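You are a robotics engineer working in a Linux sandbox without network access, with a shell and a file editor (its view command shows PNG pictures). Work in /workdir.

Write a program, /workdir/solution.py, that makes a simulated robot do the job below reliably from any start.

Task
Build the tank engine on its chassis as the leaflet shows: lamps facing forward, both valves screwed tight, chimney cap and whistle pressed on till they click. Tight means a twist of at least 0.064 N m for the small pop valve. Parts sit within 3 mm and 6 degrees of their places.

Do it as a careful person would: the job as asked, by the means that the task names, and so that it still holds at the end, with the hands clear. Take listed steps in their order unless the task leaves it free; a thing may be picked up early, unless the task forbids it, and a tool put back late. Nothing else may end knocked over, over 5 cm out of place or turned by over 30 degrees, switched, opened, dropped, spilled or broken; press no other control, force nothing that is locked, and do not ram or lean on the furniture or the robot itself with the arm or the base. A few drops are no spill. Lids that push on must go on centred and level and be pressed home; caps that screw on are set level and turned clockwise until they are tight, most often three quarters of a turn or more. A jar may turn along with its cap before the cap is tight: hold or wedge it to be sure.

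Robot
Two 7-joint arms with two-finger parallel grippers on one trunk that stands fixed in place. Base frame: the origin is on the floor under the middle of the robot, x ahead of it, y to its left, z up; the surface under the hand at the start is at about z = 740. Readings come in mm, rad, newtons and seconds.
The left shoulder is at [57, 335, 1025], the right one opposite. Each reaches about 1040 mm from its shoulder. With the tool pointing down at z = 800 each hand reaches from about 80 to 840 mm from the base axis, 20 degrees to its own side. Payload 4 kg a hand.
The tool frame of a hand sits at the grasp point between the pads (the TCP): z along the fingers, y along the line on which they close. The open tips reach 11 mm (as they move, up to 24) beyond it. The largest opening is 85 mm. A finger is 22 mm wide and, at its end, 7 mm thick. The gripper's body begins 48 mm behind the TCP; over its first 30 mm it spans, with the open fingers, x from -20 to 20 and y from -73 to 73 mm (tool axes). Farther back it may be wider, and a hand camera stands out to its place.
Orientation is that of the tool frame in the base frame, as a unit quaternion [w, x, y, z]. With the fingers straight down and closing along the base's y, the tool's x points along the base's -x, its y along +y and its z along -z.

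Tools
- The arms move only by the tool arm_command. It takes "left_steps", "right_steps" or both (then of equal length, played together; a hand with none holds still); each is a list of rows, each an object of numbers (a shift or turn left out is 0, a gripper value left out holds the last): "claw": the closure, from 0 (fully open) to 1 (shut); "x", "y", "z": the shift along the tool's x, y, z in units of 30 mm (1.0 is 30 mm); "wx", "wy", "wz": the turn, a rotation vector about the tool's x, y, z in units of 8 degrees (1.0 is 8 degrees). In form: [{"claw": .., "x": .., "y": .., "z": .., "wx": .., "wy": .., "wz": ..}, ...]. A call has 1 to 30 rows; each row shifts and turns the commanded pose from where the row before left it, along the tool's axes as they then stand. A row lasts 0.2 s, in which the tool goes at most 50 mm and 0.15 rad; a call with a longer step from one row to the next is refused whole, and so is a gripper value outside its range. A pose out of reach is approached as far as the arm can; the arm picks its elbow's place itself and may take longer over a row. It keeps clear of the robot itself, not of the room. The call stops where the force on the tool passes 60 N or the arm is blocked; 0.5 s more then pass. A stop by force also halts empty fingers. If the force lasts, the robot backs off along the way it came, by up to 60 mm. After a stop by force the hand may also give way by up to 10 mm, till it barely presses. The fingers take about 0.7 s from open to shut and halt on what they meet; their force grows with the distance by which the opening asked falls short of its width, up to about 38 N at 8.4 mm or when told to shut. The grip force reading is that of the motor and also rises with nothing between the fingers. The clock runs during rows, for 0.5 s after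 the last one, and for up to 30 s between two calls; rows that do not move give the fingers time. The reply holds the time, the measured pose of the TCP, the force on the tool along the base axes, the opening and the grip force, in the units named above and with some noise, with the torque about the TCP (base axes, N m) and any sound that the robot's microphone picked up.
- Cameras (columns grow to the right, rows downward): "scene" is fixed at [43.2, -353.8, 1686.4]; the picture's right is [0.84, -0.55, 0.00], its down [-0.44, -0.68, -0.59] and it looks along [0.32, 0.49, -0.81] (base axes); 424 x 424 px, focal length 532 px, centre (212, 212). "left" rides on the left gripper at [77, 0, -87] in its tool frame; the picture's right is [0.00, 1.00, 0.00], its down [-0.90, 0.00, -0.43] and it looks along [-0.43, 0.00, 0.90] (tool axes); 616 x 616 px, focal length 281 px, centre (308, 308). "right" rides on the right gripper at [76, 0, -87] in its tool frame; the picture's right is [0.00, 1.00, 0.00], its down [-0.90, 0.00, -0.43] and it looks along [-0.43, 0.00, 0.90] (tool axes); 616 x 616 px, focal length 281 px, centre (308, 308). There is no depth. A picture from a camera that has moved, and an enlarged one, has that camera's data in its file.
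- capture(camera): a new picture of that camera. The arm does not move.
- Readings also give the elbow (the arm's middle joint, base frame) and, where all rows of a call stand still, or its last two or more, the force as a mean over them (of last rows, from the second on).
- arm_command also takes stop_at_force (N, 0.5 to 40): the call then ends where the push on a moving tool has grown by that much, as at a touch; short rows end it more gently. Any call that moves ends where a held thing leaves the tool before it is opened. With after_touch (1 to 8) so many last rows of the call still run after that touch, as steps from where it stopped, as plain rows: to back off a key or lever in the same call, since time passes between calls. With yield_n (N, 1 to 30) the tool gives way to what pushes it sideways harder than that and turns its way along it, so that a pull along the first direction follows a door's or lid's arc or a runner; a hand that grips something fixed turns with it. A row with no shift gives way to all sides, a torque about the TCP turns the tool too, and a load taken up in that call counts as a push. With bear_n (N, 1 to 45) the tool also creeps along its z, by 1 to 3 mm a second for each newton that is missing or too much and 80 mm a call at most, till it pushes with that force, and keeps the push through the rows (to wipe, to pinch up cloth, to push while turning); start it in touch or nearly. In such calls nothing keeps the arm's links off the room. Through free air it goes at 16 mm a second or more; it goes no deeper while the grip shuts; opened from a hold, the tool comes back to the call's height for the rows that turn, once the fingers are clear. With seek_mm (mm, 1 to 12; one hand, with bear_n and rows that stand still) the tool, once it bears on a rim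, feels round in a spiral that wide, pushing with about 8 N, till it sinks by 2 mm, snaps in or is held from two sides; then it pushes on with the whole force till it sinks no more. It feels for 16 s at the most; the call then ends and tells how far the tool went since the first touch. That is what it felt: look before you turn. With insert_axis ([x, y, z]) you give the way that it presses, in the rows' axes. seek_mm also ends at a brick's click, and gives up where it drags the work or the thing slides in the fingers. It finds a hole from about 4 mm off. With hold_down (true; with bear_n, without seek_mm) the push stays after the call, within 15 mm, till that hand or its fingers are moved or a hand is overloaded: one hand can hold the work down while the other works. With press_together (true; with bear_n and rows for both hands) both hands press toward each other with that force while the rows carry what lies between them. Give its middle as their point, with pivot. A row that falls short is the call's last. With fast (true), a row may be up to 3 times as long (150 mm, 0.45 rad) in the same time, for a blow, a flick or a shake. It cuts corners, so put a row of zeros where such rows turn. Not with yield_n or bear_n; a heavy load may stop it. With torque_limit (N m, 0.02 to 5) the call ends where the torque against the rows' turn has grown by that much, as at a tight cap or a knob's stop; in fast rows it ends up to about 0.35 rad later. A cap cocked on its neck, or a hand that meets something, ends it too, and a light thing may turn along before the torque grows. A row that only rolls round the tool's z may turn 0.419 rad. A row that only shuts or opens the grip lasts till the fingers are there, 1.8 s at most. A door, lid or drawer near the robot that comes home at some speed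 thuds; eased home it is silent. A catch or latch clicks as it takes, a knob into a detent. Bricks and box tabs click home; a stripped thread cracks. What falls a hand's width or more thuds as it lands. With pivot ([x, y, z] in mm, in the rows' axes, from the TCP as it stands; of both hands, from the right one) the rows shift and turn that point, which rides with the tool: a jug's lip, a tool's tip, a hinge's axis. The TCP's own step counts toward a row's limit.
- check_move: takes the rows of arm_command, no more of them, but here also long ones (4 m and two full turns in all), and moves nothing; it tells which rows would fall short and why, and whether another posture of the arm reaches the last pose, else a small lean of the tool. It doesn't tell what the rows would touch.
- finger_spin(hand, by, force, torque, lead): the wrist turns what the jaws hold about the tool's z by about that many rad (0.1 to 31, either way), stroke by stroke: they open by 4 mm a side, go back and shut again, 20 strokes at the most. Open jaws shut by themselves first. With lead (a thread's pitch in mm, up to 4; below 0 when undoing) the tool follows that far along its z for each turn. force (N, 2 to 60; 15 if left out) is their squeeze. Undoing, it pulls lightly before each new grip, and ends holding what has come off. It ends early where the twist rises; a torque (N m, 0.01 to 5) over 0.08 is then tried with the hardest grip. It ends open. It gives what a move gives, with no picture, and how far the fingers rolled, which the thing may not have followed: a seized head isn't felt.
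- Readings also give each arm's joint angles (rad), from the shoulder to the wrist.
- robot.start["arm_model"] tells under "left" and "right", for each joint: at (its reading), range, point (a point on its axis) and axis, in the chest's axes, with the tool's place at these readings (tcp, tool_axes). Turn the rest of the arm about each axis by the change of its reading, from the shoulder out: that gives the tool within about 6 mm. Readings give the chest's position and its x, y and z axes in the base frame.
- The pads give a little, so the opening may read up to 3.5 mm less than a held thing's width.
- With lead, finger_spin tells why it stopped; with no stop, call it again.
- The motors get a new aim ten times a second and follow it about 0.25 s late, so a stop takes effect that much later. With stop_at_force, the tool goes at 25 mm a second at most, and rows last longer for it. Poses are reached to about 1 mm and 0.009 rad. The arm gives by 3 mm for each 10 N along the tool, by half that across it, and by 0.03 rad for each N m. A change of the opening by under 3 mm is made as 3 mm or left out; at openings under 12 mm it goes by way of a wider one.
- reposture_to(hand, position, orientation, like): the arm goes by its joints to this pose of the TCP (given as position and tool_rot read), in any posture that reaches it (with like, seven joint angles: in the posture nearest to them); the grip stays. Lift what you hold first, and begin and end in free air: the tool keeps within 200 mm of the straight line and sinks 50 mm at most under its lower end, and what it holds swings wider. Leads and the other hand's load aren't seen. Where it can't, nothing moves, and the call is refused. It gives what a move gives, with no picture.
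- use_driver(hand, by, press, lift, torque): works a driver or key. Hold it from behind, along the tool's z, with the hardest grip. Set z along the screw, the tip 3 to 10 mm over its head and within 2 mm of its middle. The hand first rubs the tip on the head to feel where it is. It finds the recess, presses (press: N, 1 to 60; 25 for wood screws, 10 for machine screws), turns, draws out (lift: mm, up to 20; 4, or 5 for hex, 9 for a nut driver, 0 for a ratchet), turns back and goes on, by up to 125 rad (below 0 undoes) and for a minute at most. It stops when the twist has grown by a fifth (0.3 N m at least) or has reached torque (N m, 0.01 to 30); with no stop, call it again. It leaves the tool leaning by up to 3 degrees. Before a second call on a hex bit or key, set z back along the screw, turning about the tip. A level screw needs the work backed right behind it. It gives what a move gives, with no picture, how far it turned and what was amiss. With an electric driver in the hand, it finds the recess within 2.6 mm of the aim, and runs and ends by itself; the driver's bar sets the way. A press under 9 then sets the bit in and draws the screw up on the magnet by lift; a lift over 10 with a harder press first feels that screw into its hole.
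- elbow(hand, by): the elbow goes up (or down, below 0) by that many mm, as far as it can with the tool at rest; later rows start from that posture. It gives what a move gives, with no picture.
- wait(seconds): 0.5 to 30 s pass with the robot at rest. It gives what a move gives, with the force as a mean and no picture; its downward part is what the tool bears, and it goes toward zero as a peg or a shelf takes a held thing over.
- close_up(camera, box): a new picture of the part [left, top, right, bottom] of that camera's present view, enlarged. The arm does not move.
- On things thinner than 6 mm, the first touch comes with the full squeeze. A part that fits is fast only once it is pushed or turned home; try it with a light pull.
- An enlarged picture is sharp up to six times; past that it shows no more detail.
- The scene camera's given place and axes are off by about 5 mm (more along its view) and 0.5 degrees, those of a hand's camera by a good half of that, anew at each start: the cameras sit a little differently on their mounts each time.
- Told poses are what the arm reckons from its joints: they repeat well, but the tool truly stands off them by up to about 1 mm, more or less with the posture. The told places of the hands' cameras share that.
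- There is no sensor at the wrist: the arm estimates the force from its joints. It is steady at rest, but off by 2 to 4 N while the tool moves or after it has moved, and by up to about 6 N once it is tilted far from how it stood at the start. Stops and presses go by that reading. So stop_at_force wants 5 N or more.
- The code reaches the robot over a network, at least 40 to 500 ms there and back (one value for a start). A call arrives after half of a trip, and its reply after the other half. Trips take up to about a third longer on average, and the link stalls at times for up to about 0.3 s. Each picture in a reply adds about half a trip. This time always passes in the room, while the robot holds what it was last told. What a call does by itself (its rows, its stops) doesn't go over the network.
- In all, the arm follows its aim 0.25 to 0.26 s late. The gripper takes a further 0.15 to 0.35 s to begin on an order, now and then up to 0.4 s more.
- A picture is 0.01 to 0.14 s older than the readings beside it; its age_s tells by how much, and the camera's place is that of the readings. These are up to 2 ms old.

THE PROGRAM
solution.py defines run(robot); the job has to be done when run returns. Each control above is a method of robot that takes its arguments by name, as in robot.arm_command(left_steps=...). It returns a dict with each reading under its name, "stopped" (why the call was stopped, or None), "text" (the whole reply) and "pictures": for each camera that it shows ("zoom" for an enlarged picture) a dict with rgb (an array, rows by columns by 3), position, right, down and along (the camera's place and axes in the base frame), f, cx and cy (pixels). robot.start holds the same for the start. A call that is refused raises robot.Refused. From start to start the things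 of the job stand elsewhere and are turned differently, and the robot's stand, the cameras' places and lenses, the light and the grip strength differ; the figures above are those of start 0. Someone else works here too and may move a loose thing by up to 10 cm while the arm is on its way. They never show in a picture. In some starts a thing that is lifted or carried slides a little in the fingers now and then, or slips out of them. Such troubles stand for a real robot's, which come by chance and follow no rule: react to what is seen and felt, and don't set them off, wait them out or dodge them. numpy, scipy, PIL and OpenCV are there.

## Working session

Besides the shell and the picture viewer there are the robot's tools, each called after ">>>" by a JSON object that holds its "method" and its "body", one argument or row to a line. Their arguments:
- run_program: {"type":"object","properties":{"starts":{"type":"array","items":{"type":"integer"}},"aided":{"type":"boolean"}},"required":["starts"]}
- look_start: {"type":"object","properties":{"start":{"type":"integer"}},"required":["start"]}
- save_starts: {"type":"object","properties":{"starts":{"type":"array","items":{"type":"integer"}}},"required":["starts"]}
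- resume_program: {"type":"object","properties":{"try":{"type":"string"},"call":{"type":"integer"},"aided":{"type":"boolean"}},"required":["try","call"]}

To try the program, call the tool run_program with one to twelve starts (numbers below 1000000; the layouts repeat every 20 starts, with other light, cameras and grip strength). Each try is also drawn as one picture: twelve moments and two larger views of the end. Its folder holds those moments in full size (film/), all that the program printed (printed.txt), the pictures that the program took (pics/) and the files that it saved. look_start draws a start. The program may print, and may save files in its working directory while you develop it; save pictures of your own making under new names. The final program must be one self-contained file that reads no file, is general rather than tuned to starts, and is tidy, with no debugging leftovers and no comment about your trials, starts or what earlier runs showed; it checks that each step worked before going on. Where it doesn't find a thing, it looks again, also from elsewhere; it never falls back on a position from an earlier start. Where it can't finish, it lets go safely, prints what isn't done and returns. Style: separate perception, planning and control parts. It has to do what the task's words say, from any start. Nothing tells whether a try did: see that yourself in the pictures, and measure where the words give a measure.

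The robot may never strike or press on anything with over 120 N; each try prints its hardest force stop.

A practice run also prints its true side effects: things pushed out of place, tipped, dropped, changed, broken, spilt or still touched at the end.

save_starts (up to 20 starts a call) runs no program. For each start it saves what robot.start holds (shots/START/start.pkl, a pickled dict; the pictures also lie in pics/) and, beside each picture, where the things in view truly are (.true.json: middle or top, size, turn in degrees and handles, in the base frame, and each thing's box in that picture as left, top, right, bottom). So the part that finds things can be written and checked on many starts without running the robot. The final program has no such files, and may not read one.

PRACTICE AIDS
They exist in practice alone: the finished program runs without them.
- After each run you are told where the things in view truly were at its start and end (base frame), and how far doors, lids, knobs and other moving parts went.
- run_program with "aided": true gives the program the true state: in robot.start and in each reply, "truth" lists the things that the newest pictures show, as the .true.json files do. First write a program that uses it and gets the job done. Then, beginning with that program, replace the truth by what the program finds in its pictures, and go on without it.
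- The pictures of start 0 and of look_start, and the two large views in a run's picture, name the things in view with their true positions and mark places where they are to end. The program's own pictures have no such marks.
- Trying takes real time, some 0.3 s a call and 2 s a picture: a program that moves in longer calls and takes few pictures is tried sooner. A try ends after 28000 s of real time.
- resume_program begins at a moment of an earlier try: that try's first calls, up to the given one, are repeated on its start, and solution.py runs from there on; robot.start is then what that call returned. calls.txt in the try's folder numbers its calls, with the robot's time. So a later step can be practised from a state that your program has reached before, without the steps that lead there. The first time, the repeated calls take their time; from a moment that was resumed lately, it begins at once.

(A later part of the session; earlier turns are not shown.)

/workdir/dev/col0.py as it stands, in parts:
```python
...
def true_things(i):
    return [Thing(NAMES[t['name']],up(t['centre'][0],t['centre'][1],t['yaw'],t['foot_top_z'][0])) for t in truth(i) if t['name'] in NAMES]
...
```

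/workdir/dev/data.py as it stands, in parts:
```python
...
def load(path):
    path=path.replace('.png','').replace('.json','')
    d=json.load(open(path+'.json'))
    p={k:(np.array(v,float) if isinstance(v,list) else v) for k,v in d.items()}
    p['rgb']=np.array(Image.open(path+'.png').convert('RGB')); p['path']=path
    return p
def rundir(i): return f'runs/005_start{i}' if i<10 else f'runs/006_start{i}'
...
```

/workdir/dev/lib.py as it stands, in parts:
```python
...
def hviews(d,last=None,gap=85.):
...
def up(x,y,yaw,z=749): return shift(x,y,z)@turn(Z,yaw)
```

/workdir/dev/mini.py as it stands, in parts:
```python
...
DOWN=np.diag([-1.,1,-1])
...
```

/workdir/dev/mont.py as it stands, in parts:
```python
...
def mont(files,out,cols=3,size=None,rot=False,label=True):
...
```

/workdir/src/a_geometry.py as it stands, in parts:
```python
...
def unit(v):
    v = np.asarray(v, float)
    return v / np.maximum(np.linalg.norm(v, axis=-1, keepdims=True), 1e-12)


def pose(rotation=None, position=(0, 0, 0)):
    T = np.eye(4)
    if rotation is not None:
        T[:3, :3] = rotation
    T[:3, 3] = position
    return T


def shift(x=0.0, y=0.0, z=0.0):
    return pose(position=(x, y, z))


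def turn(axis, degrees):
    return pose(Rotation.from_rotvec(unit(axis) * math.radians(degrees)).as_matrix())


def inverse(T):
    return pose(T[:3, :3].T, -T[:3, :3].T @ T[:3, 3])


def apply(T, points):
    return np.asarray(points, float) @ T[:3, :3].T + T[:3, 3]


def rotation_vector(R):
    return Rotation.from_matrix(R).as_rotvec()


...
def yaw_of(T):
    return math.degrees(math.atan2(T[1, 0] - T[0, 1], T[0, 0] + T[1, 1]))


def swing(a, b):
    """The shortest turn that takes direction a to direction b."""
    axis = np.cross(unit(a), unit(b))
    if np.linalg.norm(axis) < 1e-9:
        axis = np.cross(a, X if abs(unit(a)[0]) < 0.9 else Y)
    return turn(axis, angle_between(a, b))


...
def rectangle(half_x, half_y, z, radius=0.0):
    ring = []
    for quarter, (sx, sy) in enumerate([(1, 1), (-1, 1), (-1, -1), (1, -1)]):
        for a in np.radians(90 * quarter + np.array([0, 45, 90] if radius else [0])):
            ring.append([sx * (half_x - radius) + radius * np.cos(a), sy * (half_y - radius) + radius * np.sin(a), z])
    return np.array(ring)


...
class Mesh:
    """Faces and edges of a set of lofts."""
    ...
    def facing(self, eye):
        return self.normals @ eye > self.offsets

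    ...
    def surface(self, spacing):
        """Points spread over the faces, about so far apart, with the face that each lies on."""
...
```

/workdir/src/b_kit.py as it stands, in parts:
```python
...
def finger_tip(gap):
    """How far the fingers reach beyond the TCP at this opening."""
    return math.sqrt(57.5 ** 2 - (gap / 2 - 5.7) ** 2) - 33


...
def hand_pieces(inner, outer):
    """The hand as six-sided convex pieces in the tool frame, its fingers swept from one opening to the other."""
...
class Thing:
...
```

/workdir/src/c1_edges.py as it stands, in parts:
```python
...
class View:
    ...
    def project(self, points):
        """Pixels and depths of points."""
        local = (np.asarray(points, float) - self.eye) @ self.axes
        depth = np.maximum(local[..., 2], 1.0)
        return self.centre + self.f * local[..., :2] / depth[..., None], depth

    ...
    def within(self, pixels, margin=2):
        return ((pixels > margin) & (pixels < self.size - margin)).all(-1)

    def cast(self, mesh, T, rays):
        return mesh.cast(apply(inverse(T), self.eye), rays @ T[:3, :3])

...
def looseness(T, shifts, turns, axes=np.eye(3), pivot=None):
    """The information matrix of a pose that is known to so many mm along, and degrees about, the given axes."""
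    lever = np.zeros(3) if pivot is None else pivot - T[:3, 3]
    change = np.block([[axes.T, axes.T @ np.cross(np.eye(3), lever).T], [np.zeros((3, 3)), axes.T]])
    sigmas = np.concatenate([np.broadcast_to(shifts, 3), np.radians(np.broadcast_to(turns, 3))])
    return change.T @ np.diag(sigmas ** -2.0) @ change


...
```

View /workdir/view/a.png

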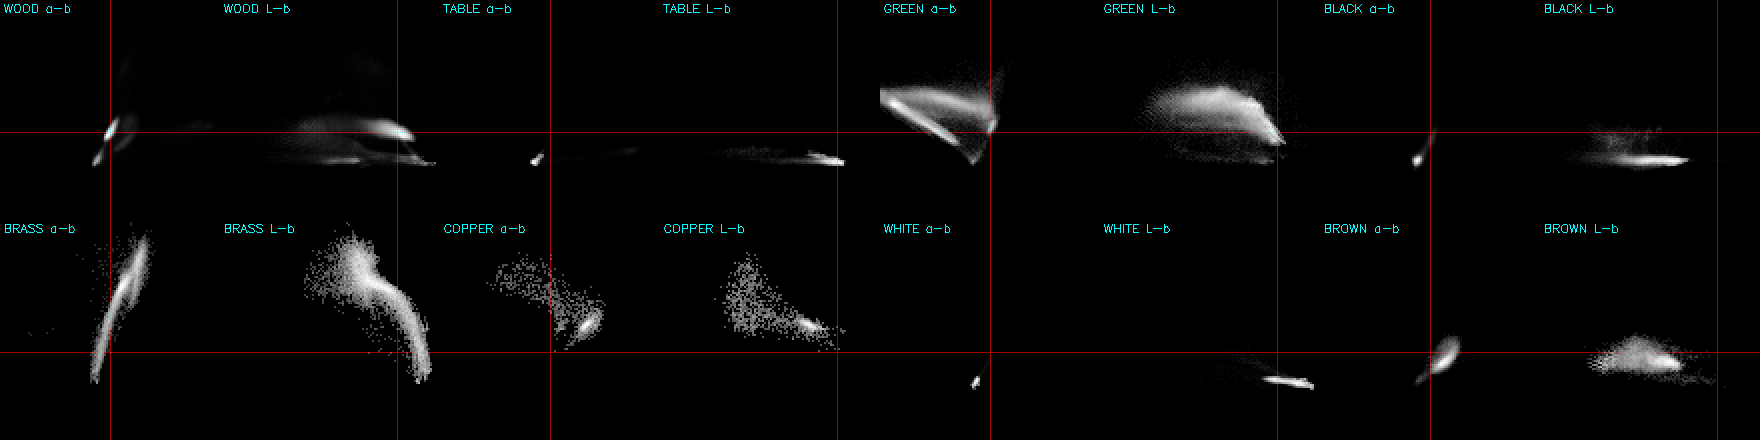

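```bash
cd /workdir && cat > src/c2_search.py <<'E'


# The range of each material in brightness, red over green and green over blue: logarithms, against the board's wood.
NEUTRAL = (-0.19, -0.05), (-0.36, -0.17)
PALETTE = {
    WOOD: ((-0.55, 0.25), (-0.05, 0.06), (-0.10, 0.13)),
    TABLE: ((-0.30, 0.25), *NEUTRAL),
    GREEN: ((-2.2, 0.3), (-1.5, -0.2), (-0.2, 0.6)),
    BLACK: ((-3.0, -0.5), (-0.18, 0.0), (-0.36, -0.08)),
    BRASS: ((-1.3, 0.6), (-0.06, 0.27), (0.26, 1.3)),
    COPPER: ((-1.5, 0.3), (0.2, 0.7), (0.0, 0.5)),
    WHITE: ((-0.05, 0.8), *NEUTRAL),
    RED: ((-2.2, -0.3), (0.5, 1.8), (-0.3, 0.4)),
    GREY: ((-0.95, -0.25), *NEUTRAL),
    BEECH: ((-0.7, 0.05), (0.09, 0.22), (-0.03, 0.2)),
    BROWN: ((-2.0, -0.55), (0.04, 0.3), (-0.17, 0.1)),
    PAPER: ((0.0, 0.8), (-0.15, -0.02), (-0.3, -0.12)),
    ROUGH: ((-3.0, -0.4), (-0.2, 0.3), (-0.36, 0.1)),
}
SOFTNESS = (0.12, 0.04, 0.07)


def likeness(view, board):
    """For each material, how well each pixel fits it, from 0 to 1."""
    if 'likeness' not in view.cache:
        red, green, blue = np.log(cv2.GaussianBlur(view.rgb.astype(np.float32), (0, 0), 0.7) + 12).transpose(2, 0, 1)
        features = green, red - green, green - blue
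        warm = (abs(features[1] - 0.13) < 0.09) & (abs(features[2] - 0.29) < 0.16) & (green > 4.4)
        warm &= painted(view, [board.body]) == WOOD
        wood = [np.median(f[warm]) for f in features] if warm.sum() > 500 else (5.15, 0.13, 0.29)
        layers = np.ones((len(PALETTE),) + green.shape, np.float32)
        for material, ranges in PALETTE.items():
            for values, middle, (low, high), soft in zip(features, wood, ranges, SOFTNESS):
                beyond = abs(values - np.float32(middle + (low + high) / 2)) - (high - low) / 2
                layers[material] *= np.clip(1 - beyond / soft, 0, 1)
        view.cache['likeness'] = layers
    return view.cache['likeness']


def painted(view, bodies, background=TABLE):
    """The material that each pixel would show if there were only these bodies; later ones cover earlier ones."""
    image = np.full(view.rgb.shape[:2], background, np.uint8)
    for mesh, T in bodies:
        faces = np.flatnonzero(mesh.facing(apply(inverse(T), view.eye)) & (mesh.areas > 1e-6))
        corners = apply(T, mesh.quads[faces])
        pixels = np.clip((view.project(corners)[0] - 0.5) * 4, -1e5, 1e5).astype(np.int32)
        for i in np.argsort(corners[..., 2].max(1) + 0.01 * corners[..., 2].min(1)):
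            cv2.fillConvexPoly(image, pixels[i], int(mesh.colours[faces[i]]), shift=2)
    return image


class Evidence:
    """What a view shows that the known things do not explain: per material, from -1 (against) to 1 (for)."""

    def __init__(self, view, board, things):
        self.view, layers = view, likeness(view, board)
        ground = painted(view, [board.body])
        bodies = [thing.body for thing in sorted(things, key=lambda thing: thing.middle[2])]
        shown = painted(view, bodies, 255)
        covered = shown < 255
        shown = np.where(covered, shown, ground)
        explained = np.zeros(ground.shape, np.float32)
        for material in np.unique(shown):
            near = cv2.dilate((shown == material).astype(np.uint8), np.ones((5, 5), np.uint8))
            explained = np.maximum(explained, layers[material] * near)
        self.gains = layers - explained
        self.gains[:, covered] = 0.5 * np.maximum(self.gains[:, covered], 0)
        self.open = painted(view, view.blockers, 255) == 255
        self.open[[0, -1]] = self.open[:, [0, -1]] = False
        self.gains *= self.open

    def read(self, points, materials):
        """The gain at each point for its material, and whether the point is in sight."""
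        u, v = np.moveaxis(np.clip(self.view.project(points)[0], 0, self.view.size - 1).astype(np.int32), -1, 0)
        return self.gains[materials, v, u], self.open[v, u]


@lru_cache(maxsize=None)
def rests(kind):
    """The ways in which a part can lie on a level surface, as poses about the point under its middle. Upright is first."""
    sides = {0: [Y], 1: [Y, -Y, X, -X], 2: [Y, X]}[kind.folds]
    result = []
    for lying in [np.eye(4)] * kind.standing + [turn(axis, 90) for axis in sides] + [turn(X, 180)] * kind.standing:
        if kind is VALVE:
            lying = lying @ turn(Z, 30)
        middle = apply(lying, [0, 0, kind.mesh.middle[2]])
        upright = lying[2, 2] > 0.9
        result.append(shift(-middle[0], -middle[1], 0 if upright else -apply(lying, kind.mesh.corners)[:, 2].min()) @ lying)
    return result


def usual_rest(kind):
    """The index of the rest in which a part is laid out."""
    return 1 if kind is WHISTLE else 0


@lru_cache(maxsize=None)
def template(kind, rest):
    """Points that a camera above sees on a resting part, with their materials and the area that they cover."""
    T, mesh, random = rests(kind)[rest], kind.mesh, np.random.default_rng(0)
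    points, materials = [], []
    for lean in [(0, 0), (90, 0), (-90, 0), (0, 90), (0, -90)]:
        eye = apply(inverse(T), [*lean, 330])
        aims = mesh.middle + (random.uniform(-1, 1, (1500, 3)) * [1.1, 1.1, 0] * mesh.radius) @ T[:3, :3]
        reach, face = mesh.cast(eye, aims - eye)
        points.append(apply(T, eye + (aims - eye)[face >= 0] * reach[face >= 0, None]))
        materials.append(mesh.colours[face[face >= 0]])
    points, materials = np.concatenate(points), np.concatenate(materials)
    keep = random.permutation(len(points))[:600]
    return points[keep], materials[keep], len(points) / 7500 * (2.2 * mesh.radius) ** 2


def mean_gain(points, materials, evidence):
    """The mean gain over the last axis of the points and over the views; what is mostly out of sight gets little."""
    total, count = 0, 0
    for item in evidence:
        gains, seen = item.read(points, materials)
        total, count = total + gains.sum(-1), count + seen.sum(-1)
    return total / np.maximum(count, 0.9 * len(materials))


def colour_candidates(kind, rest, evidence, zone, ground, count):
    """The poses in the zone (x0, y0, x1, y1) at which the colours speak most for a part; `ground` gives the height."""
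    points, materials, _ = template(kind, rest)
    points, materials = points[:110 if kind is not CHASSIS else 300], materials[:110 if kind is not CHASSIS else 300]
    step = float(np.clip(kind.mesh.radius / 8, 2.5, 7))
    spots = np.stack(np.meshgrid(np.arange(zone[0], zone[2], step), np.arange(zone[1], zone[3], step)), -1).reshape(-1, 2)
    spots = np.column_stack([spots, ground(spots)])
    main = np.bincount(materials).argmax()
    spun = points[materials == main][:12]
    spun = np.concatenate([apply(turn(Z, 90 * k), spun[k::4]) for k in range(4)])
    promise = np.max([np.maximum(item.read(spots[:, None] + spun, main)[0], 0).mean(1) for item in evidence], 0)
    spots = spots[np.argsort(-promise)[:min(900, int((promise > 0.2).sum()))]]
    if not len(spots):
        return []
    span = 360 // max(kind.folds, 1) if abs(rests(kind)[rest][2, 2]) > 0.9 else 360
    turns = 1 if kind.folds == 0 and abs(rests(kind)[rest][2, 2]) > 0.9 else math.ceil(math.radians(span) * kind.mesh.radius / step / 1.6)
    yaws = np.arange(turns) * span / turns
    scores = np.stack([mean_gain(spots[:, None] + apply(turn(Z, yaw), points), materials, evidence) for yaw in yaws], 1)
    result = []
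    while len(result) < count and scores.max() > 0.15:
        i, j = np.unravel_index(scores.argmax(), scores.shape)
        result.append(shift(*spots[i]) @ turn(Z, yaws[j]) @ rests(kind)[rest])
        alike = abs((yaws - yaws[j] + span / 2) % span - span / 2) < 50
        scores[np.ix_(np.linalg.norm(spots - spots[i], axis=1) < 0.7 * kind.mesh.radius, alike)] = -1
    return result


def resting(kind, T, board, slack=5.0):
    """How well the pose of a part that lies about is known before it is looked at."""
    spot = apply(inverse(board.pose), apply(T, kind.mesh.corners))
    over = (abs(spot[:, :2]) < board.kind.mesh.high[:2] + 2).all(1)
    level = (over.all() or not over.any()) and max(abs(T[2, :3])) > 0.998
    tilt = 0.3 if level and (T[2, 2] > 0.9 or kind.standing is False or kind is WHISTLE) else 8.0
    return with_symmetry(kind, T, looseness(T, (slack, slack, 0.5 if level else 4), (tilt, tilt, 3 * slack), pivot=apply(T, kind.mesh.middle)))


def with_symmetry(kind, T, known):
    """Adds that a round part's turn about its own axis is of no concern."""
    return known + looseness(T, 1e3, (1e3, 1e3, 0.1), T[:3, :3]) if kind.folds == 0 and kind is not VALVE else known


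Sighting = namedtuple('Sighting', 'kind pose support gain area')


def merit(sighting):
    return sighting.support + 0.5 * sighting.gain


def sighted(kind, rest, T, evidence, board, others):
    """A candidate, fitted to the edges and judged by them and by its colours."""
    points, materials, area = template(kind, rest)
    pixels = [item.view.project(apply(T, kind.mesh.middle))[0] for item in evidence]
    views = [item.view for item, pixel in zip(evidence, pixels) if item.view.within(pixel, -kind.mesh.radius)]
    reaches = (12, 8, 5, 3, 2) if kind.mesh.radius > 40 else (4, 2.5, 1.5)
    found = fit(kind.mesh, T, views, resting(kind, T, board, reaches[0]), others, reaches)
    gain = float(mean_gain(apply(found.pose @ inverse(rests(kind)[rest]), points), materials, evidence))
    return Sighting(kind, found.pose, found.support, gain, gain * area)
E
cat > dev/det0.py <<'E'
exec(open('dev/col0.py').read().split("if __name__")[0])
i=int(sys.argv[1]); th=true_things(i); ch=[t for t in th if t.kind is CHASSIS][0]
bo=[t for t in th if t.kind is CAB][0]
board=Thing(BOARD,up(bo.pose[0,3]-121,bo.pose[1,3]-178,0,739))
V=[v for v in hviews(rundir(i)) if v.zoom and v.f<600]
COL=np.array([(200,170,110),(130,130,140),(0,160,0),(20,20,20),(255,220,0),(220,90,30),(255,255,255),(255,0,0),(70,70,120),(150,90,60),(70,30,20),(220,220,255),(40,40,40)])
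ims=[]
for v in V[:4]:
    L=likeness(v,board)[:-1]; ims+=[v.rgb[::-1,::-1].copy()]
    im=COL[L.argmax(0)].astype('u1'); im[L.max(0)<.5]=(255,0,255); ims.append(im[::-1,::-1].copy())
mont(ims,'view/a.png',4,470)
E
python3 dev/det0.py 13
```

```text
(no output)
```

View /workdir/view/a.png

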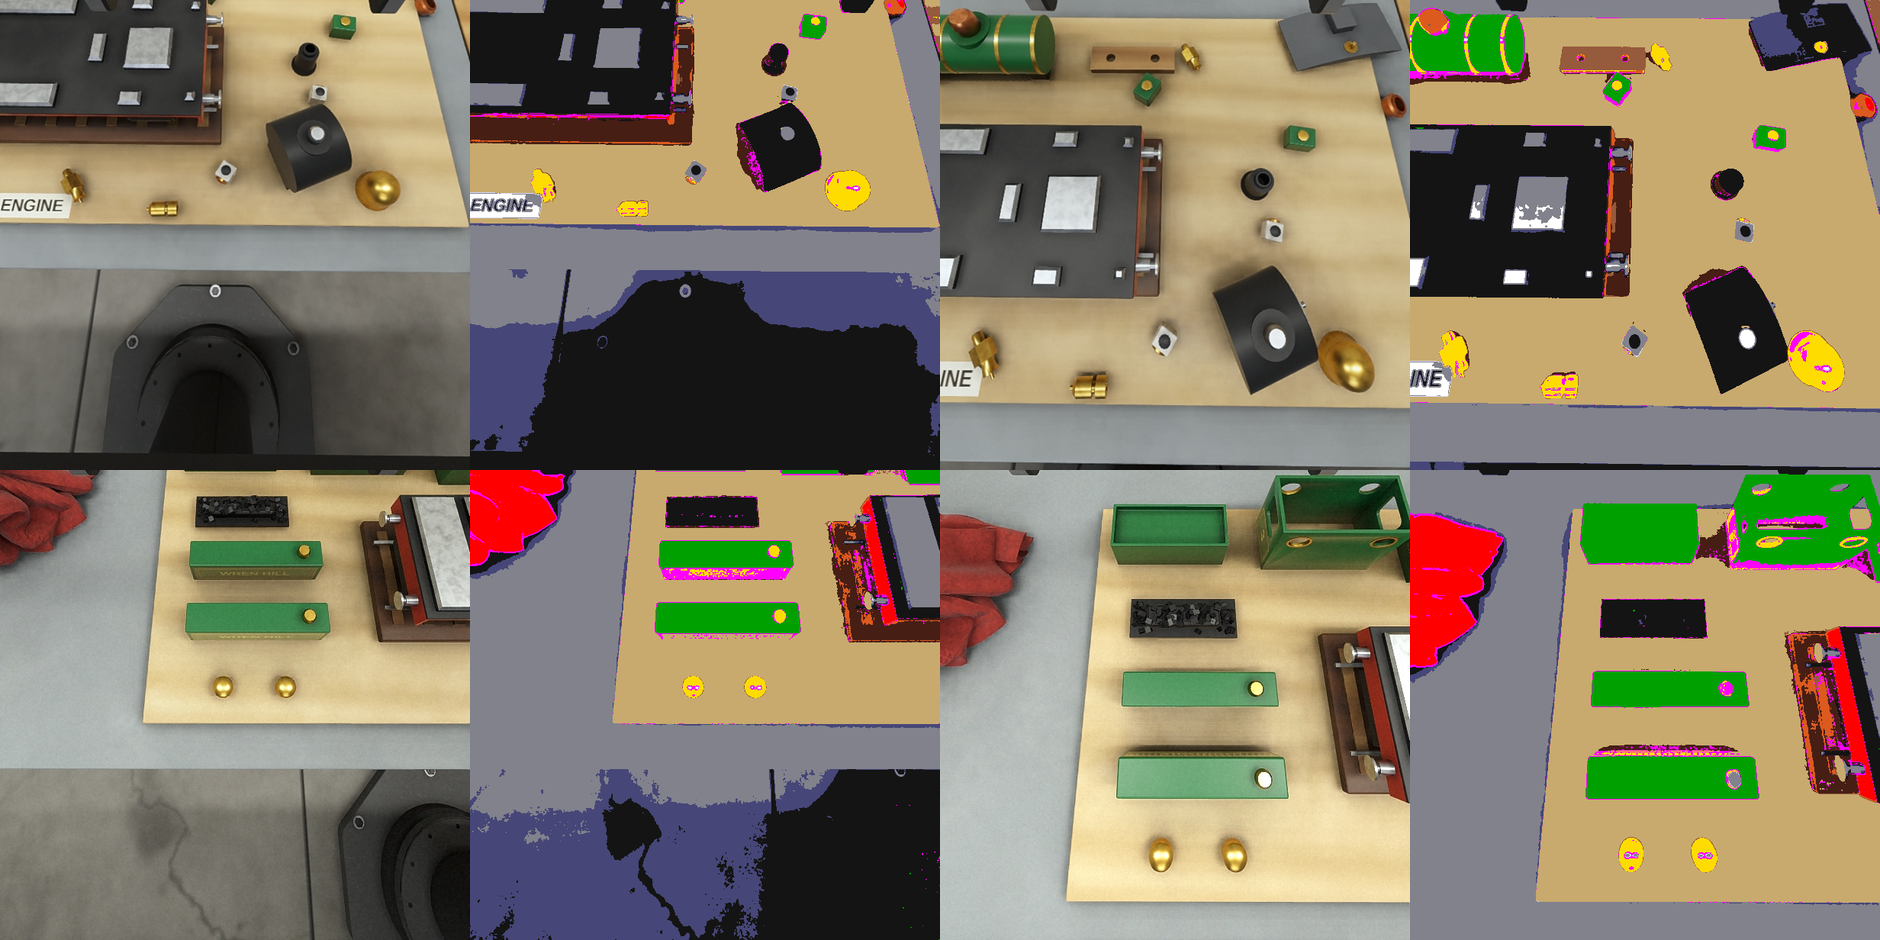

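```bash
cd /workdir && python3 - <<'E'
s=open('src/c2_search.py').read()
a=s.index('PALETTE = {'); b=s.index('SOFTNESS')
s=s[:a]+'''PALETTE = [
    (WOOD, (-0.55, 0.25), (-0.05, 0.06), (-0.10, 0.13)),
    (TABLE, (-0.30, 0.25), *NEUTRAL),
    (GREEN, (-2.2, 0.3), (-1.5, -0.2), (-0.2, 0.6)),
    (BLACK, (-3.0, -0.4), (-0.18, 0.0), (-0.36, -0.08)),
    (BRASS, (-1.3, 0.6), (-0.06, 0.27), (0.24, 1.3)),
    (BRASS, (0.28, 0.9), (-0.14, 0.1), (-0.2, 0.3)),
    (COPPER, (-1.5, 0.3), (0.2, 0.8), (0.0, 0.5)),
    (WHITE, (-0.15, 0.8), *NEUTRAL),
    (RED, (-2.2, -0.3), (0.5, 1.8), (-0.3, 0.4)),
    (GREY, (-1.1, -0.2), *NEUTRAL),
    (BEECH, (-0.7, 0.05), (0.09, 0.22), (-0.03, 0.2)),
    (BROWN, (-2.0, -0.55), (0.04, 0.3), (-0.17, 0.1)),
    (PAPER, (0.0, 0.8), (-0.15, -0.02), (-0.3, -0.12)),
    (ROUGH, (-3.0, -0.4), (-0.2, 0.3), (-0.36, 0.1)),
]
'''+s[b:]
s=s.replace("""        layers = np.ones((len(PALETTE),) + green.shape, np.float32)
        for material, ranges in PALETTE.items():
            for values, middle, (low, high), soft in zip(features, wood, ranges, SOFTNESS):
                beyond = abs(values - np.float32(middle + (low + high) / 2)) - (high - low) / 2
                layers[material] *= np.clip(1 - beyond / soft, 0, 1)
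""","""        layers = np.zeros((ROUGH + 1,) + green.shape, np.float32)
        for material, *ranges in PALETTE:
            match = 1
            for values, middle, (low, high), soft in zip(features, wood, ranges, SOFTNESS):
                beyond = abs(values - np.float32(middle + (low + high) / 2)) - (high - low) / 2
                match = match * np.clip(1 - beyond / soft, 0, 1)
            layers[material] = np.maximum(layers[material], match)
""")
open('src/c2_search.py','w').write(s)
E
cat > src/d_planning.py <<'E'


# ======================================================================================
# Planning
# ======================================================================================

SHOULDERS = {'left': np.array([57.0, 335.0, 1025.0]), 'right': np.array([57.0, -335.0, 1025.0])}
UPPER_ARM, FOREARM, WRIST_TO_TCP = 421.0, 314.0, 309.4
CAMERA_SPOT = np.array([77.0, 0.0, -87.0])
PLAY = 4.0          # room at each side of a part between the fingers when they are set to take or leave it
HOVER = 30.0        # a held part is measured this far above the first touch with its place


def arm_shape(side, tools):
    """For an array of tool poses: the reach to the wrist, the bend of the wrist and the roll of the last joint."""
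    outward = 1 if side == 'left' else -1
    line = tools[..., :3, 3] - WRIST_TO_TCP * tools[..., :3, 2] - SHOULDERS[side]
    reach, way = np.linalg.norm(line, axis=-1), unit(line)
    along = np.minimum((reach ** 2 + UPPER_ARM ** 2 - FOREARM ** 2) / (2 * reach), UPPER_ARM - 1)
    swivel = np.radians(np.clip(14 - 0.5 * outward * np.degrees(np.arctan2(way[..., 1], way[..., 0])), 0, 45))[..., None]
    across = unit(np.cross(Z, way))
    lift = np.cos(swivel) * np.cross(way, across) + np.sin(swivel) * outward * across
    forearm = unit(line - along[..., None] * way - np.sqrt(UPPER_ARM ** 2 - along ** 2)[..., None] * lift)
    x, y, z = np.moveaxis(np.einsum('...i,...ij->...j', forearm, tools[..., :3, :3]), -1, 0)
    return reach, np.degrees(np.arccos(np.clip(z, -1, 1))), np.degrees(np.arctan2(-y, x))


def strain(side, tools):
    """A cost for how awkward tool poses are for an arm; infinite where it surely cannot take them."""
    reach, bend, roll = arm_shape(side, tools)
    lean = np.degrees(np.arccos(np.clip(-tools[..., 2, 2], -1, 1)))
    cost = 0.15 * lean + 0.25 * np.maximum(lean - 45, 0) + 0.02 * abs(roll) + 0.5 * np.maximum(abs(roll) - 140, 0) \
        + 0.4 * np.maximum(reach - 670, 0) + 0.2 * np.maximum(330 - reach, 0) \
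        + 1.0 * np.maximum(bend - 100, 0) + 1.0 * np.maximum(35 - bend, 0)
    return np.where((reach > 722) | (reach < 270) | (bend > 115) | (bend < 15) | (lean > 92) | (abs(roll) > 168), np.inf, cost)


def tool_pose(position, yaw, lean=0.0):
    """The tool pointing down, turned by yaw, and leaning about its y so that the camera comes over the TCP."""
    return shift(*position) @ turn(Z, yaw) @ DOWN @ turn(Y, -lean)


def blend(start, end, fractions, long_way=False):
    """Poses between two: the tool's z swings straight, while it turns about the vertical the short or the long way."""
    tilts = [rotation_vector(swing(-Z, T[:3, 2])[:3, :3]) for T in (start, end)]
    yaws = [yaw_of(swing(T[:3, 2], -Z) @ T @ DOWN) for T in (start, end)]
    change = (yaws[1] - yaws[0] + 180) % 360 - 180
    change -= 360 * np.sign(change) * long_way
    t = np.asarray(fractions, float)[:, None]
    turns = Rotation.from_rotvec(tilts[0] * (1 - t) + tilts[1] * t) * Rotation.from_rotvec(np.radians(yaws[0] + change * t) * Z)
    return np.array([pose(R @ DOWN[:3, :3], p) for R, p in zip(turns.as_matrix(), start[:3, 3] * (1 - t) + end[:3, 3] * t)])


@lru_cache(maxsize=None)
def hand_planes(inner, outer):
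    """The planes of one finger's pieces and of the hand's body, as an array of pieces by six sides by (normal, offset)."""
    pieces, planes = hand_pieces(inner, outer), []
    for skin in pieces[:3] + pieces[6:]:
        mesh = Mesh(skin)
        planes.append(np.column_stack([mesh.normals, mesh.offsets])[[0, 4, 5, 6, 7, 8]])
    return np.array(planes, np.float32)


@lru_cache(maxsize=None)
def hand_mesh(inner, outer):
    return Mesh(*hand_pieces(inner, outer))


def clearance(points, tool, inner, outer):
    """The room between the hand and the nearest of the points, up to 6 mm; below zero if one lies inside."""
    local = (points - tool[:3, 3].astype(np.float32)) @ tool[:3, :3].astype(np.float32)
    local[:, 1] = abs(local[:, 1])
    local = local[(local[:, 2] < 31) & (local[:, 1] < 80) & ((abs(local[:, 0]) < 26) | (local[:, 2] < -44))]
    if not len(local):
        return 6.0
    planes = hand_planes(inner, outer)
    gaps = planes[..., :3].reshape(-1, 3) @ local.T - planes[..., 3].reshape(-1, 1)
    return min(6.0, float(gaps.reshape(len(planes), 6, -1).max(1).min()))


def cloud(bodies, centre, overhangs=True):
    """Points on the bodies round a centre, closer together near it. What lies under an overhang counts as taken."""
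    points = [np.zeros((0, 3))]
    for mesh, T in bodies:
        for spacing, low, high in [(2.0, 0, 55), (5.0, 55, 330)]:
            if np.linalg.norm(apply(T, mesh.middle) - centre) < mesh.radius + high and (mesh.radius < 230 or low):
                spots, faces = mesh.surface(spacing)
                spots = apply(T, spots[mesh.normals[faces] @ T[2, :3] > -0.9])
                distance = np.linalg.norm(spots - centre, axis=1)
                points.append(spots[(distance < high) & ((distance >= low) | (mesh.radius >= 230))])
    points = np.concatenate(points)
    if overhangs and len(points):
        cells = np.floor(points[:, :2] / 3).astype(int) @ [1, 4096]
        order = np.argsort(-points[:, 2])
        tops = points[order[np.unique(cells[order], return_index=True)[1]]]
        points = np.concatenate([points] + [tops - Z * drop for drop in (15, 30, 45, 62, 80)])
    return points[points[:, 2] > centre[2] - 70].astype(np.float32)


class Scene:
    """What stands where."""

    def __init__(self):
        self.board = self.chassis = None
        self.things = []

    def bodies(self, *without):
        return [thing.body for thing in self.things if thing not in without]

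    def loose(self, kind):
        return [thing for thing in self.things if thing.kind is kind and thing.seat is None]

    def holder(self, name):
        """The thing that has been put on the seat of this name."""
        return self.chassis if name == 'chassis' else next((t for t in self.things if t.seat and t.seat.name == name), None)

    def place_of(self, seat):
        return self.holder(seat.on).pose @ shift(*seat.at)

    def inset(self, points):
        """How far points lie inside the board's outline."""
        local = (points[..., :2] - self.board.pose[:2, 3]) @ self.board.pose[:2, :2]
        return (BOARD.mesh.high[:2] - abs(local)).min(-1)

    def ground(self, points):
        return self.board.pose[2, 3] + np.where(self.inset(points) > 0, BOARD.mesh.high[2], 0)

    def rim(self):
        """Points along the board's upper edge."""
        corners = apply(self.board.pose, rectangle(*BOARD.mesh.high))
        return np.concatenate([np.linspace(a, b, 400) for a, b in zip(corners, np.roll(corners, 1, 0))])

    def heights(self, *without, margin=0):
        return HeightMap(self, self.bodies(*without), margin)


class HeightMap:
    """The height of whatever stands at or near each spot. Well off the board there are other people's things."""
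    CELL, CORNER, SHAPE = 4.0, np.array([-200.0, -900.0]), (330, 480)

    def __init__(self, scene, bodies, margin):
        spots = self.CORNER + self.CELL * (np.moveaxis(np.indices(self.SHAPE), 0, -1) + 0.5)
        if scene.board is None:
            self.cells = np.full(self.SHAPE, TABLE_TOP + 200, np.float32)
        else:
            beyond = abs(spots[..., 1] - scene.board.pose[1, 3]) - BOARD.mesh.high[1]
            self.cells = (scene.ground(spots) + np.where(beyond > 75, 80, 0)).astype(np.float32)
        for mesh, T in bodies:
            points = apply(T, mesh.surface(4.0)[0])
            np.maximum.at(self.cells, self.index(points), points[:, 2])
        size = 2 * round(margin / self.CELL) + 3
        self.cells = cv2.dilate(self.cells, cv2.getStructuringElement(cv2.MORPH_ELLIPSE, (size, size)))

    def index(self, points):
        cells = np.clip((points[..., :2] - self.CORNER) / self.CELL, 0, np.array(self.SHAPE) - 1).astype(int)
        return cells[..., 0], cells[..., 1]

    def at(self, points):
        return self.cells[self.index(points)]

    def lift_for(self, points, tools, room):
        """How far each tool pose must rise for the points, given in the tool frame, to pass with so much room."""
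        placed = np.einsum('nij,mj->nmi', tools[:, :3, :3], points) + tools[:, None, :3, 3]
        return np.maximum((self.at(placed) + room - placed[..., 2]).max(1), 0)


def hand_points(gap):
    return hand_mesh(round(gap), round(gap)).surface(14.0)[0]


def route(side, start, end, roll, heights, points):
    """Ways for the tool from start to end, as lists of legs: straight up, across over everything, straight down.

    The way on which the last joint, now at `roll`, keeps further from its stops comes first.
    """
    ways = []
    for long_way in (False, True):
        fractions = np.linspace(0, 1, 41)
        path = blend(start, end, fractions, long_way)
        lifts = heights.lift_for(points, path, 16)
        level = path[:, 2, 3] + lifts
        top = level.argmax()
        level = np.concatenate([np.maximum.accumulate(level[:top]), np.maximum.accumulate(level[top:][::-1])[::-1]])
        sloped = np.maximum(level[None] - 0.7 * np.linalg.norm(path[:, None, :2, 3] - path[None, :, :2, 3], axis=2), 0)
        path[:, 2, 3] = sloped.max(1)
        rolls = np.unwrap(arm_shape(side, path)[2], period=360)
        rolls += 360 * round((roll - rolls[0]) / 360)
        ways.append((abs(rolls[-1]), [[path[0]], list(path[1:]), [end]]))
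    return [legs for _, legs in sorted(ways, key=lambda way: way[0])]


Grips = namedtuple('Grips', 'poses widths costs')


@lru_cache(maxsize=None)
def grips(kind):
    """The ways to hold a part, as tool poses in its frame, with a cost for how poorly each holds."""
    found = []
    for pinch in kind.pinches:
        axis, half = np.eye(3)[pinch.axis], np.array(pinch.half, float) * (1 - np.eye(3)[pinch.axis])
        ticks = [np.linspace(-h, h, int(min(h * 1.4, 40)) * 2 + 1) for h in half]
        patch = np.stack(np.meshgrid(*ticks), -1).reshape(-1, 3) + pinch.middle
        size = min(2 * np.linalg.norm(half), 16)
        signs = (1, -1) if kind.folds == 1 or pinch.axis == 2 else (1,)
        leans = [0] if kind.folds == 0 and pinch.axis == 2 else range(0, 360, 15)
        for sign, lean in itertools.product(signs, leans):
            z = apply(turn(axis, lean), X if pinch.axis == 2 else -Z)
            axes = np.column_stack([np.cross(sign * axis, z), sign * axis, z])
            flat = (patch - pinch.middle) @ axes
            span = flat[:, 0].max() + 8
            for aside in np.linspace(-span, span, 2 * min(int(span / 2.5), 9) + 1):
                column = np.flatnonzero(abs(flat[:, 0] - aside) <= 10.5)
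                for bite in (3, 4.5, 6, 8, 10, 12.5, 15, 18, 22, 27) if len(column) else ():
                    tip = flat[column, 2].min() + bite
                    held = column[flat[column, 2] <= tip]
                    inset = np.minimum(tip - flat[held, 2], 11 - abs(flat[held, 0] - aside)).max()
                    extent = np.linalg.norm(np.ptp(flat[held], axis=0))
                    lever = (patch[held].mean(0) - kind.mesh.middle) * [1, 1, 0.15]
                    cost = pinch.penalty + 0.9 * max(size - extent, 0) + 3 * max(7 - inset, 0) + 0.3 * np.linalg.norm(lever) \
                        + 0.1 * abs(bite - 15) + 0.2 * max(abs(aside) - span + 16, 0) * (abs(aside) > 1)
                    origin = pinch.middle + axes @ [aside, 0, tip - finger_tip(pinch.width)]
                    if inset >= 2.5:
                        found.append((pose(axes, origin), round(pinch.width, 1), cost))
    return Grips(*map(np.array, zip(*found)))


def spins(kind, step=15):
    """The turns about its z after which a part is as it was."""
    return np.array([turn(Z, angle) for angle in range(0, 360, 360 // kind.folds if kind.folds else step)])


def opening(width, play=PLAY):
    return min(round(width + 2 * play, 1), FULL_GAP)


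Hold = namedtuple('Hold', 'cost tool play')


class Site:
    """A pose at which a thing is to be taken or left, with what is in the hand's way there."""

    def __init__(self, scene, thing, T, turns=None, refused=()):
        self.scene, self.kind, self.pose, self.refused = scene, thing.kind, T, refused
        self.poses = T @ (spins(thing.kind) if turns is None else turns)
        self.centre = apply(T, self.kind.mesh.middle)
        rim = scene.rim()
        self.others = np.concatenate([cloud(scene.bodies(thing), self.centre),
                                      rim[np.linalg.norm(rim - self.centre, axis=1) < 200].astype(np.float32)])
        self.own = cloud([(self.kind.mesh, T)], self.centre)
        self.bare = cloud([(self.kind.mesh, T)], self.centre, overhangs=False)
        self.screens = self.others[np.linalg.norm(self.others[:, :2] - self.centre[:2], axis=1) > 14][::3]

    def floor_costs(self, side, grip_poses, widths):
        """For each grip and each turn of the part, the part of the cost that is quick to reckon."""
        tools = self.poses[None] @ grip_poses[:, None]
        costs = strain(side, tools)
        for other_side, tool in self.refused:
            if other_side == side and np.linalg.norm(tool[:3, 3] - self.centre) < 120:
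                costs[np.einsum('gsij,ij->gs', tools[..., :3, :3], tool[:3, :3]) > 2.9] = np.inf
        for width in np.unique(widths):
            rows, columns = np.nonzero(np.isfinite(costs) & (widths == width)[:, None])
            chosen = tools[rows, columns]
            corners = hand_mesh(width, opening(width)).corners
            corners = corners[corners[:, 2] > -200] @ chosen[:, :3, :3].transpose(0, 2, 1) + chosen[:, None, :3, 3]
            room = (corners[..., 2] - self.scene.ground(corners)).min(1)
            costs[rows, columns] += np.where(room < 0.9, np.inf, 3 * np.maximum(2.5 - room, 0))
        return costs

    def blind(self, tool):
        """Whether something stands between the camera, raised for a look, and the part's foot."""
        eye, foot = apply(tool, CAMERA_SPOT) + Z * (HOVER + 8), self.centre - Z * 0.2 * self.kind.mesh.high[2]
        way = unit(eye - foot)
        along = (self.screens - foot) @ way
        beside = np.linalg.norm(self.screens - foot - along[:, None] * way, axis=1)
        return bool(((beside < 5) & (along > self.kind.mesh.radius * 0.7) & (along < np.linalg.norm(eye - foot))).any())

    def best_hold(self, grip, width, floor, limit=np.inf):
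        """The cheapest turn of the part for this grip, or None."""
        best = None
        for index in np.argsort(floor):
            if floor[index] >= limit:
                break
            tool = self.poses[index] @ grip
            for play, extra in [(PLAY, 0), (2.5, 4)]:
                room = clearance(self.others, tool, width, opening(width, play))
                cost = floor[index] + extra + 3.5 * max(4.5 - room, 0) ** 1.5
                if room > 0.7 and cost < limit and clearance(self.own, tool, *[opening(width, play)] * 2) > 0.7:
                    cost += 12 * self.blind(tool)
                    if cost < limit:
                        best, limit = Hold(cost, tool, play), cost
                if room > 3 or room < -2:
                    break
        return best

    def fits(self, grip, width):
        """Whether the shut fingers meet the part with their pads alone."""
        return clearance(self.bare, self.poses[0] @ grip, width + 1.5, width + 1.5) > -0.1


Move = namedtuple('Move', 'cost side width take leave')


def best_move(source, target, sides, limit=150.0, budget=1500):
    """The cheapest way for one of the arms to take a part at one site and leave it at another, or None."""
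    options, best = grips(source.kind), None
    floors = {side: [site.floor_costs(side, options.poses, options.widths) for site in (source, target)] for side in sides}
    queue = [(bound, side, i) for side in sides
             for i, bound in enumerate(options.costs + sum(floor.min(1) for floor in floors[side])) if bound < limit]
    for bound, side, i in sorted(queue)[:budget]:
        if bound >= limit - 1:
            break
        grip, width, (here, there) = options.poses[i], options.widths[i], (floor[i] for floor in floors[side])
        take = source.fits(grip, width) and source.best_hold(grip, width, here, limit - options.costs[i] - there.min())
        leave = take and target.best_hold(grip, width, there, limit - options.costs[i] - take.cost)
        if leave:
            limit = options.costs[i] + take.cost + leave.cost
            best = Move(limit, side, width, take, leave)
    return best
E
cat > /tmp/t.py <<'E'
exec(open('dev/col0.py').read().split("if __name__")[0])
log=pickle.load(open('runs/008_start0/log.pkl','rb'))
for r in log[0:25:5]+log[-3:-2]:
    q=r['left_tool_rot']; T=pose(Rotation.from_quat(q[1:]+q[:1]).as_matrix(),r['left_position'])
    print(np.array(arm_shape('left',T)),np.degrees(r['left_joint angles'][5:]))
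s=pickle.load(open('shots/0/start.pkl','rb'))
for h in ('left','right'):
    q=s[h+'_tool_rot']; T=pose(Rotation.from_quat(q[1:]+q[:1]).as_matrix(),s[h+'_position']); print(np.array(arm_shape(h,T)),np.degrees(s[h+'_joint angles'][5:]))
for k in LOOSE_KINDS:
    if k.pinches: t=time.time(); g=grips(k); print(k.name,len(g.costs),g.costs.min(),round(time.time()-t,2))
E
python3 /tmp/t.py
```

```text
[503.03  71.29  97.71] [ 64.8  109.61]
[502.27  63.07  70.53] [61.71 77.29]
[355.35  53.42  33.52] [53.57 36.5 ]
[530.33 106.91  26.62] [91.21 35.41]
[540.32  70.7   91.69] [70.47 91.1 ]
[526.67  58.23  85.04] [57.58 84.8 ]
[512.2   74.73 159.91] [ 74.71 160.6 ]
[ 607.64   83.3  -137.65] [ 81.88 140.32]
boiler 11854 0.075 0.93
cab 4024 1.6582499999999996 0.34
bunker 12153 0.7875 1.38
side tank 16074 0.40499999999999997 2.0
smokebox 15204 0.13647344063956182 1.48
roof 20940 1.299544034600538 2.26
coal 10982 0.13499999999999998 1.2
chimney 3096 0.02249999999999984 0.24
dome cover 2334 0.15975000000000003 0.18
sandbox 7352 0.01765384615384633 0.87
chimney cap 2172 0.08437499999999999 0.17
lamp 11536 0.08856711356642713 1.16
valve 2292 0.11362499999999992 0.17
whistle 2853 0.02683928571428572 0.21
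filler lid 2289 0.04499999999999996 0.17
```

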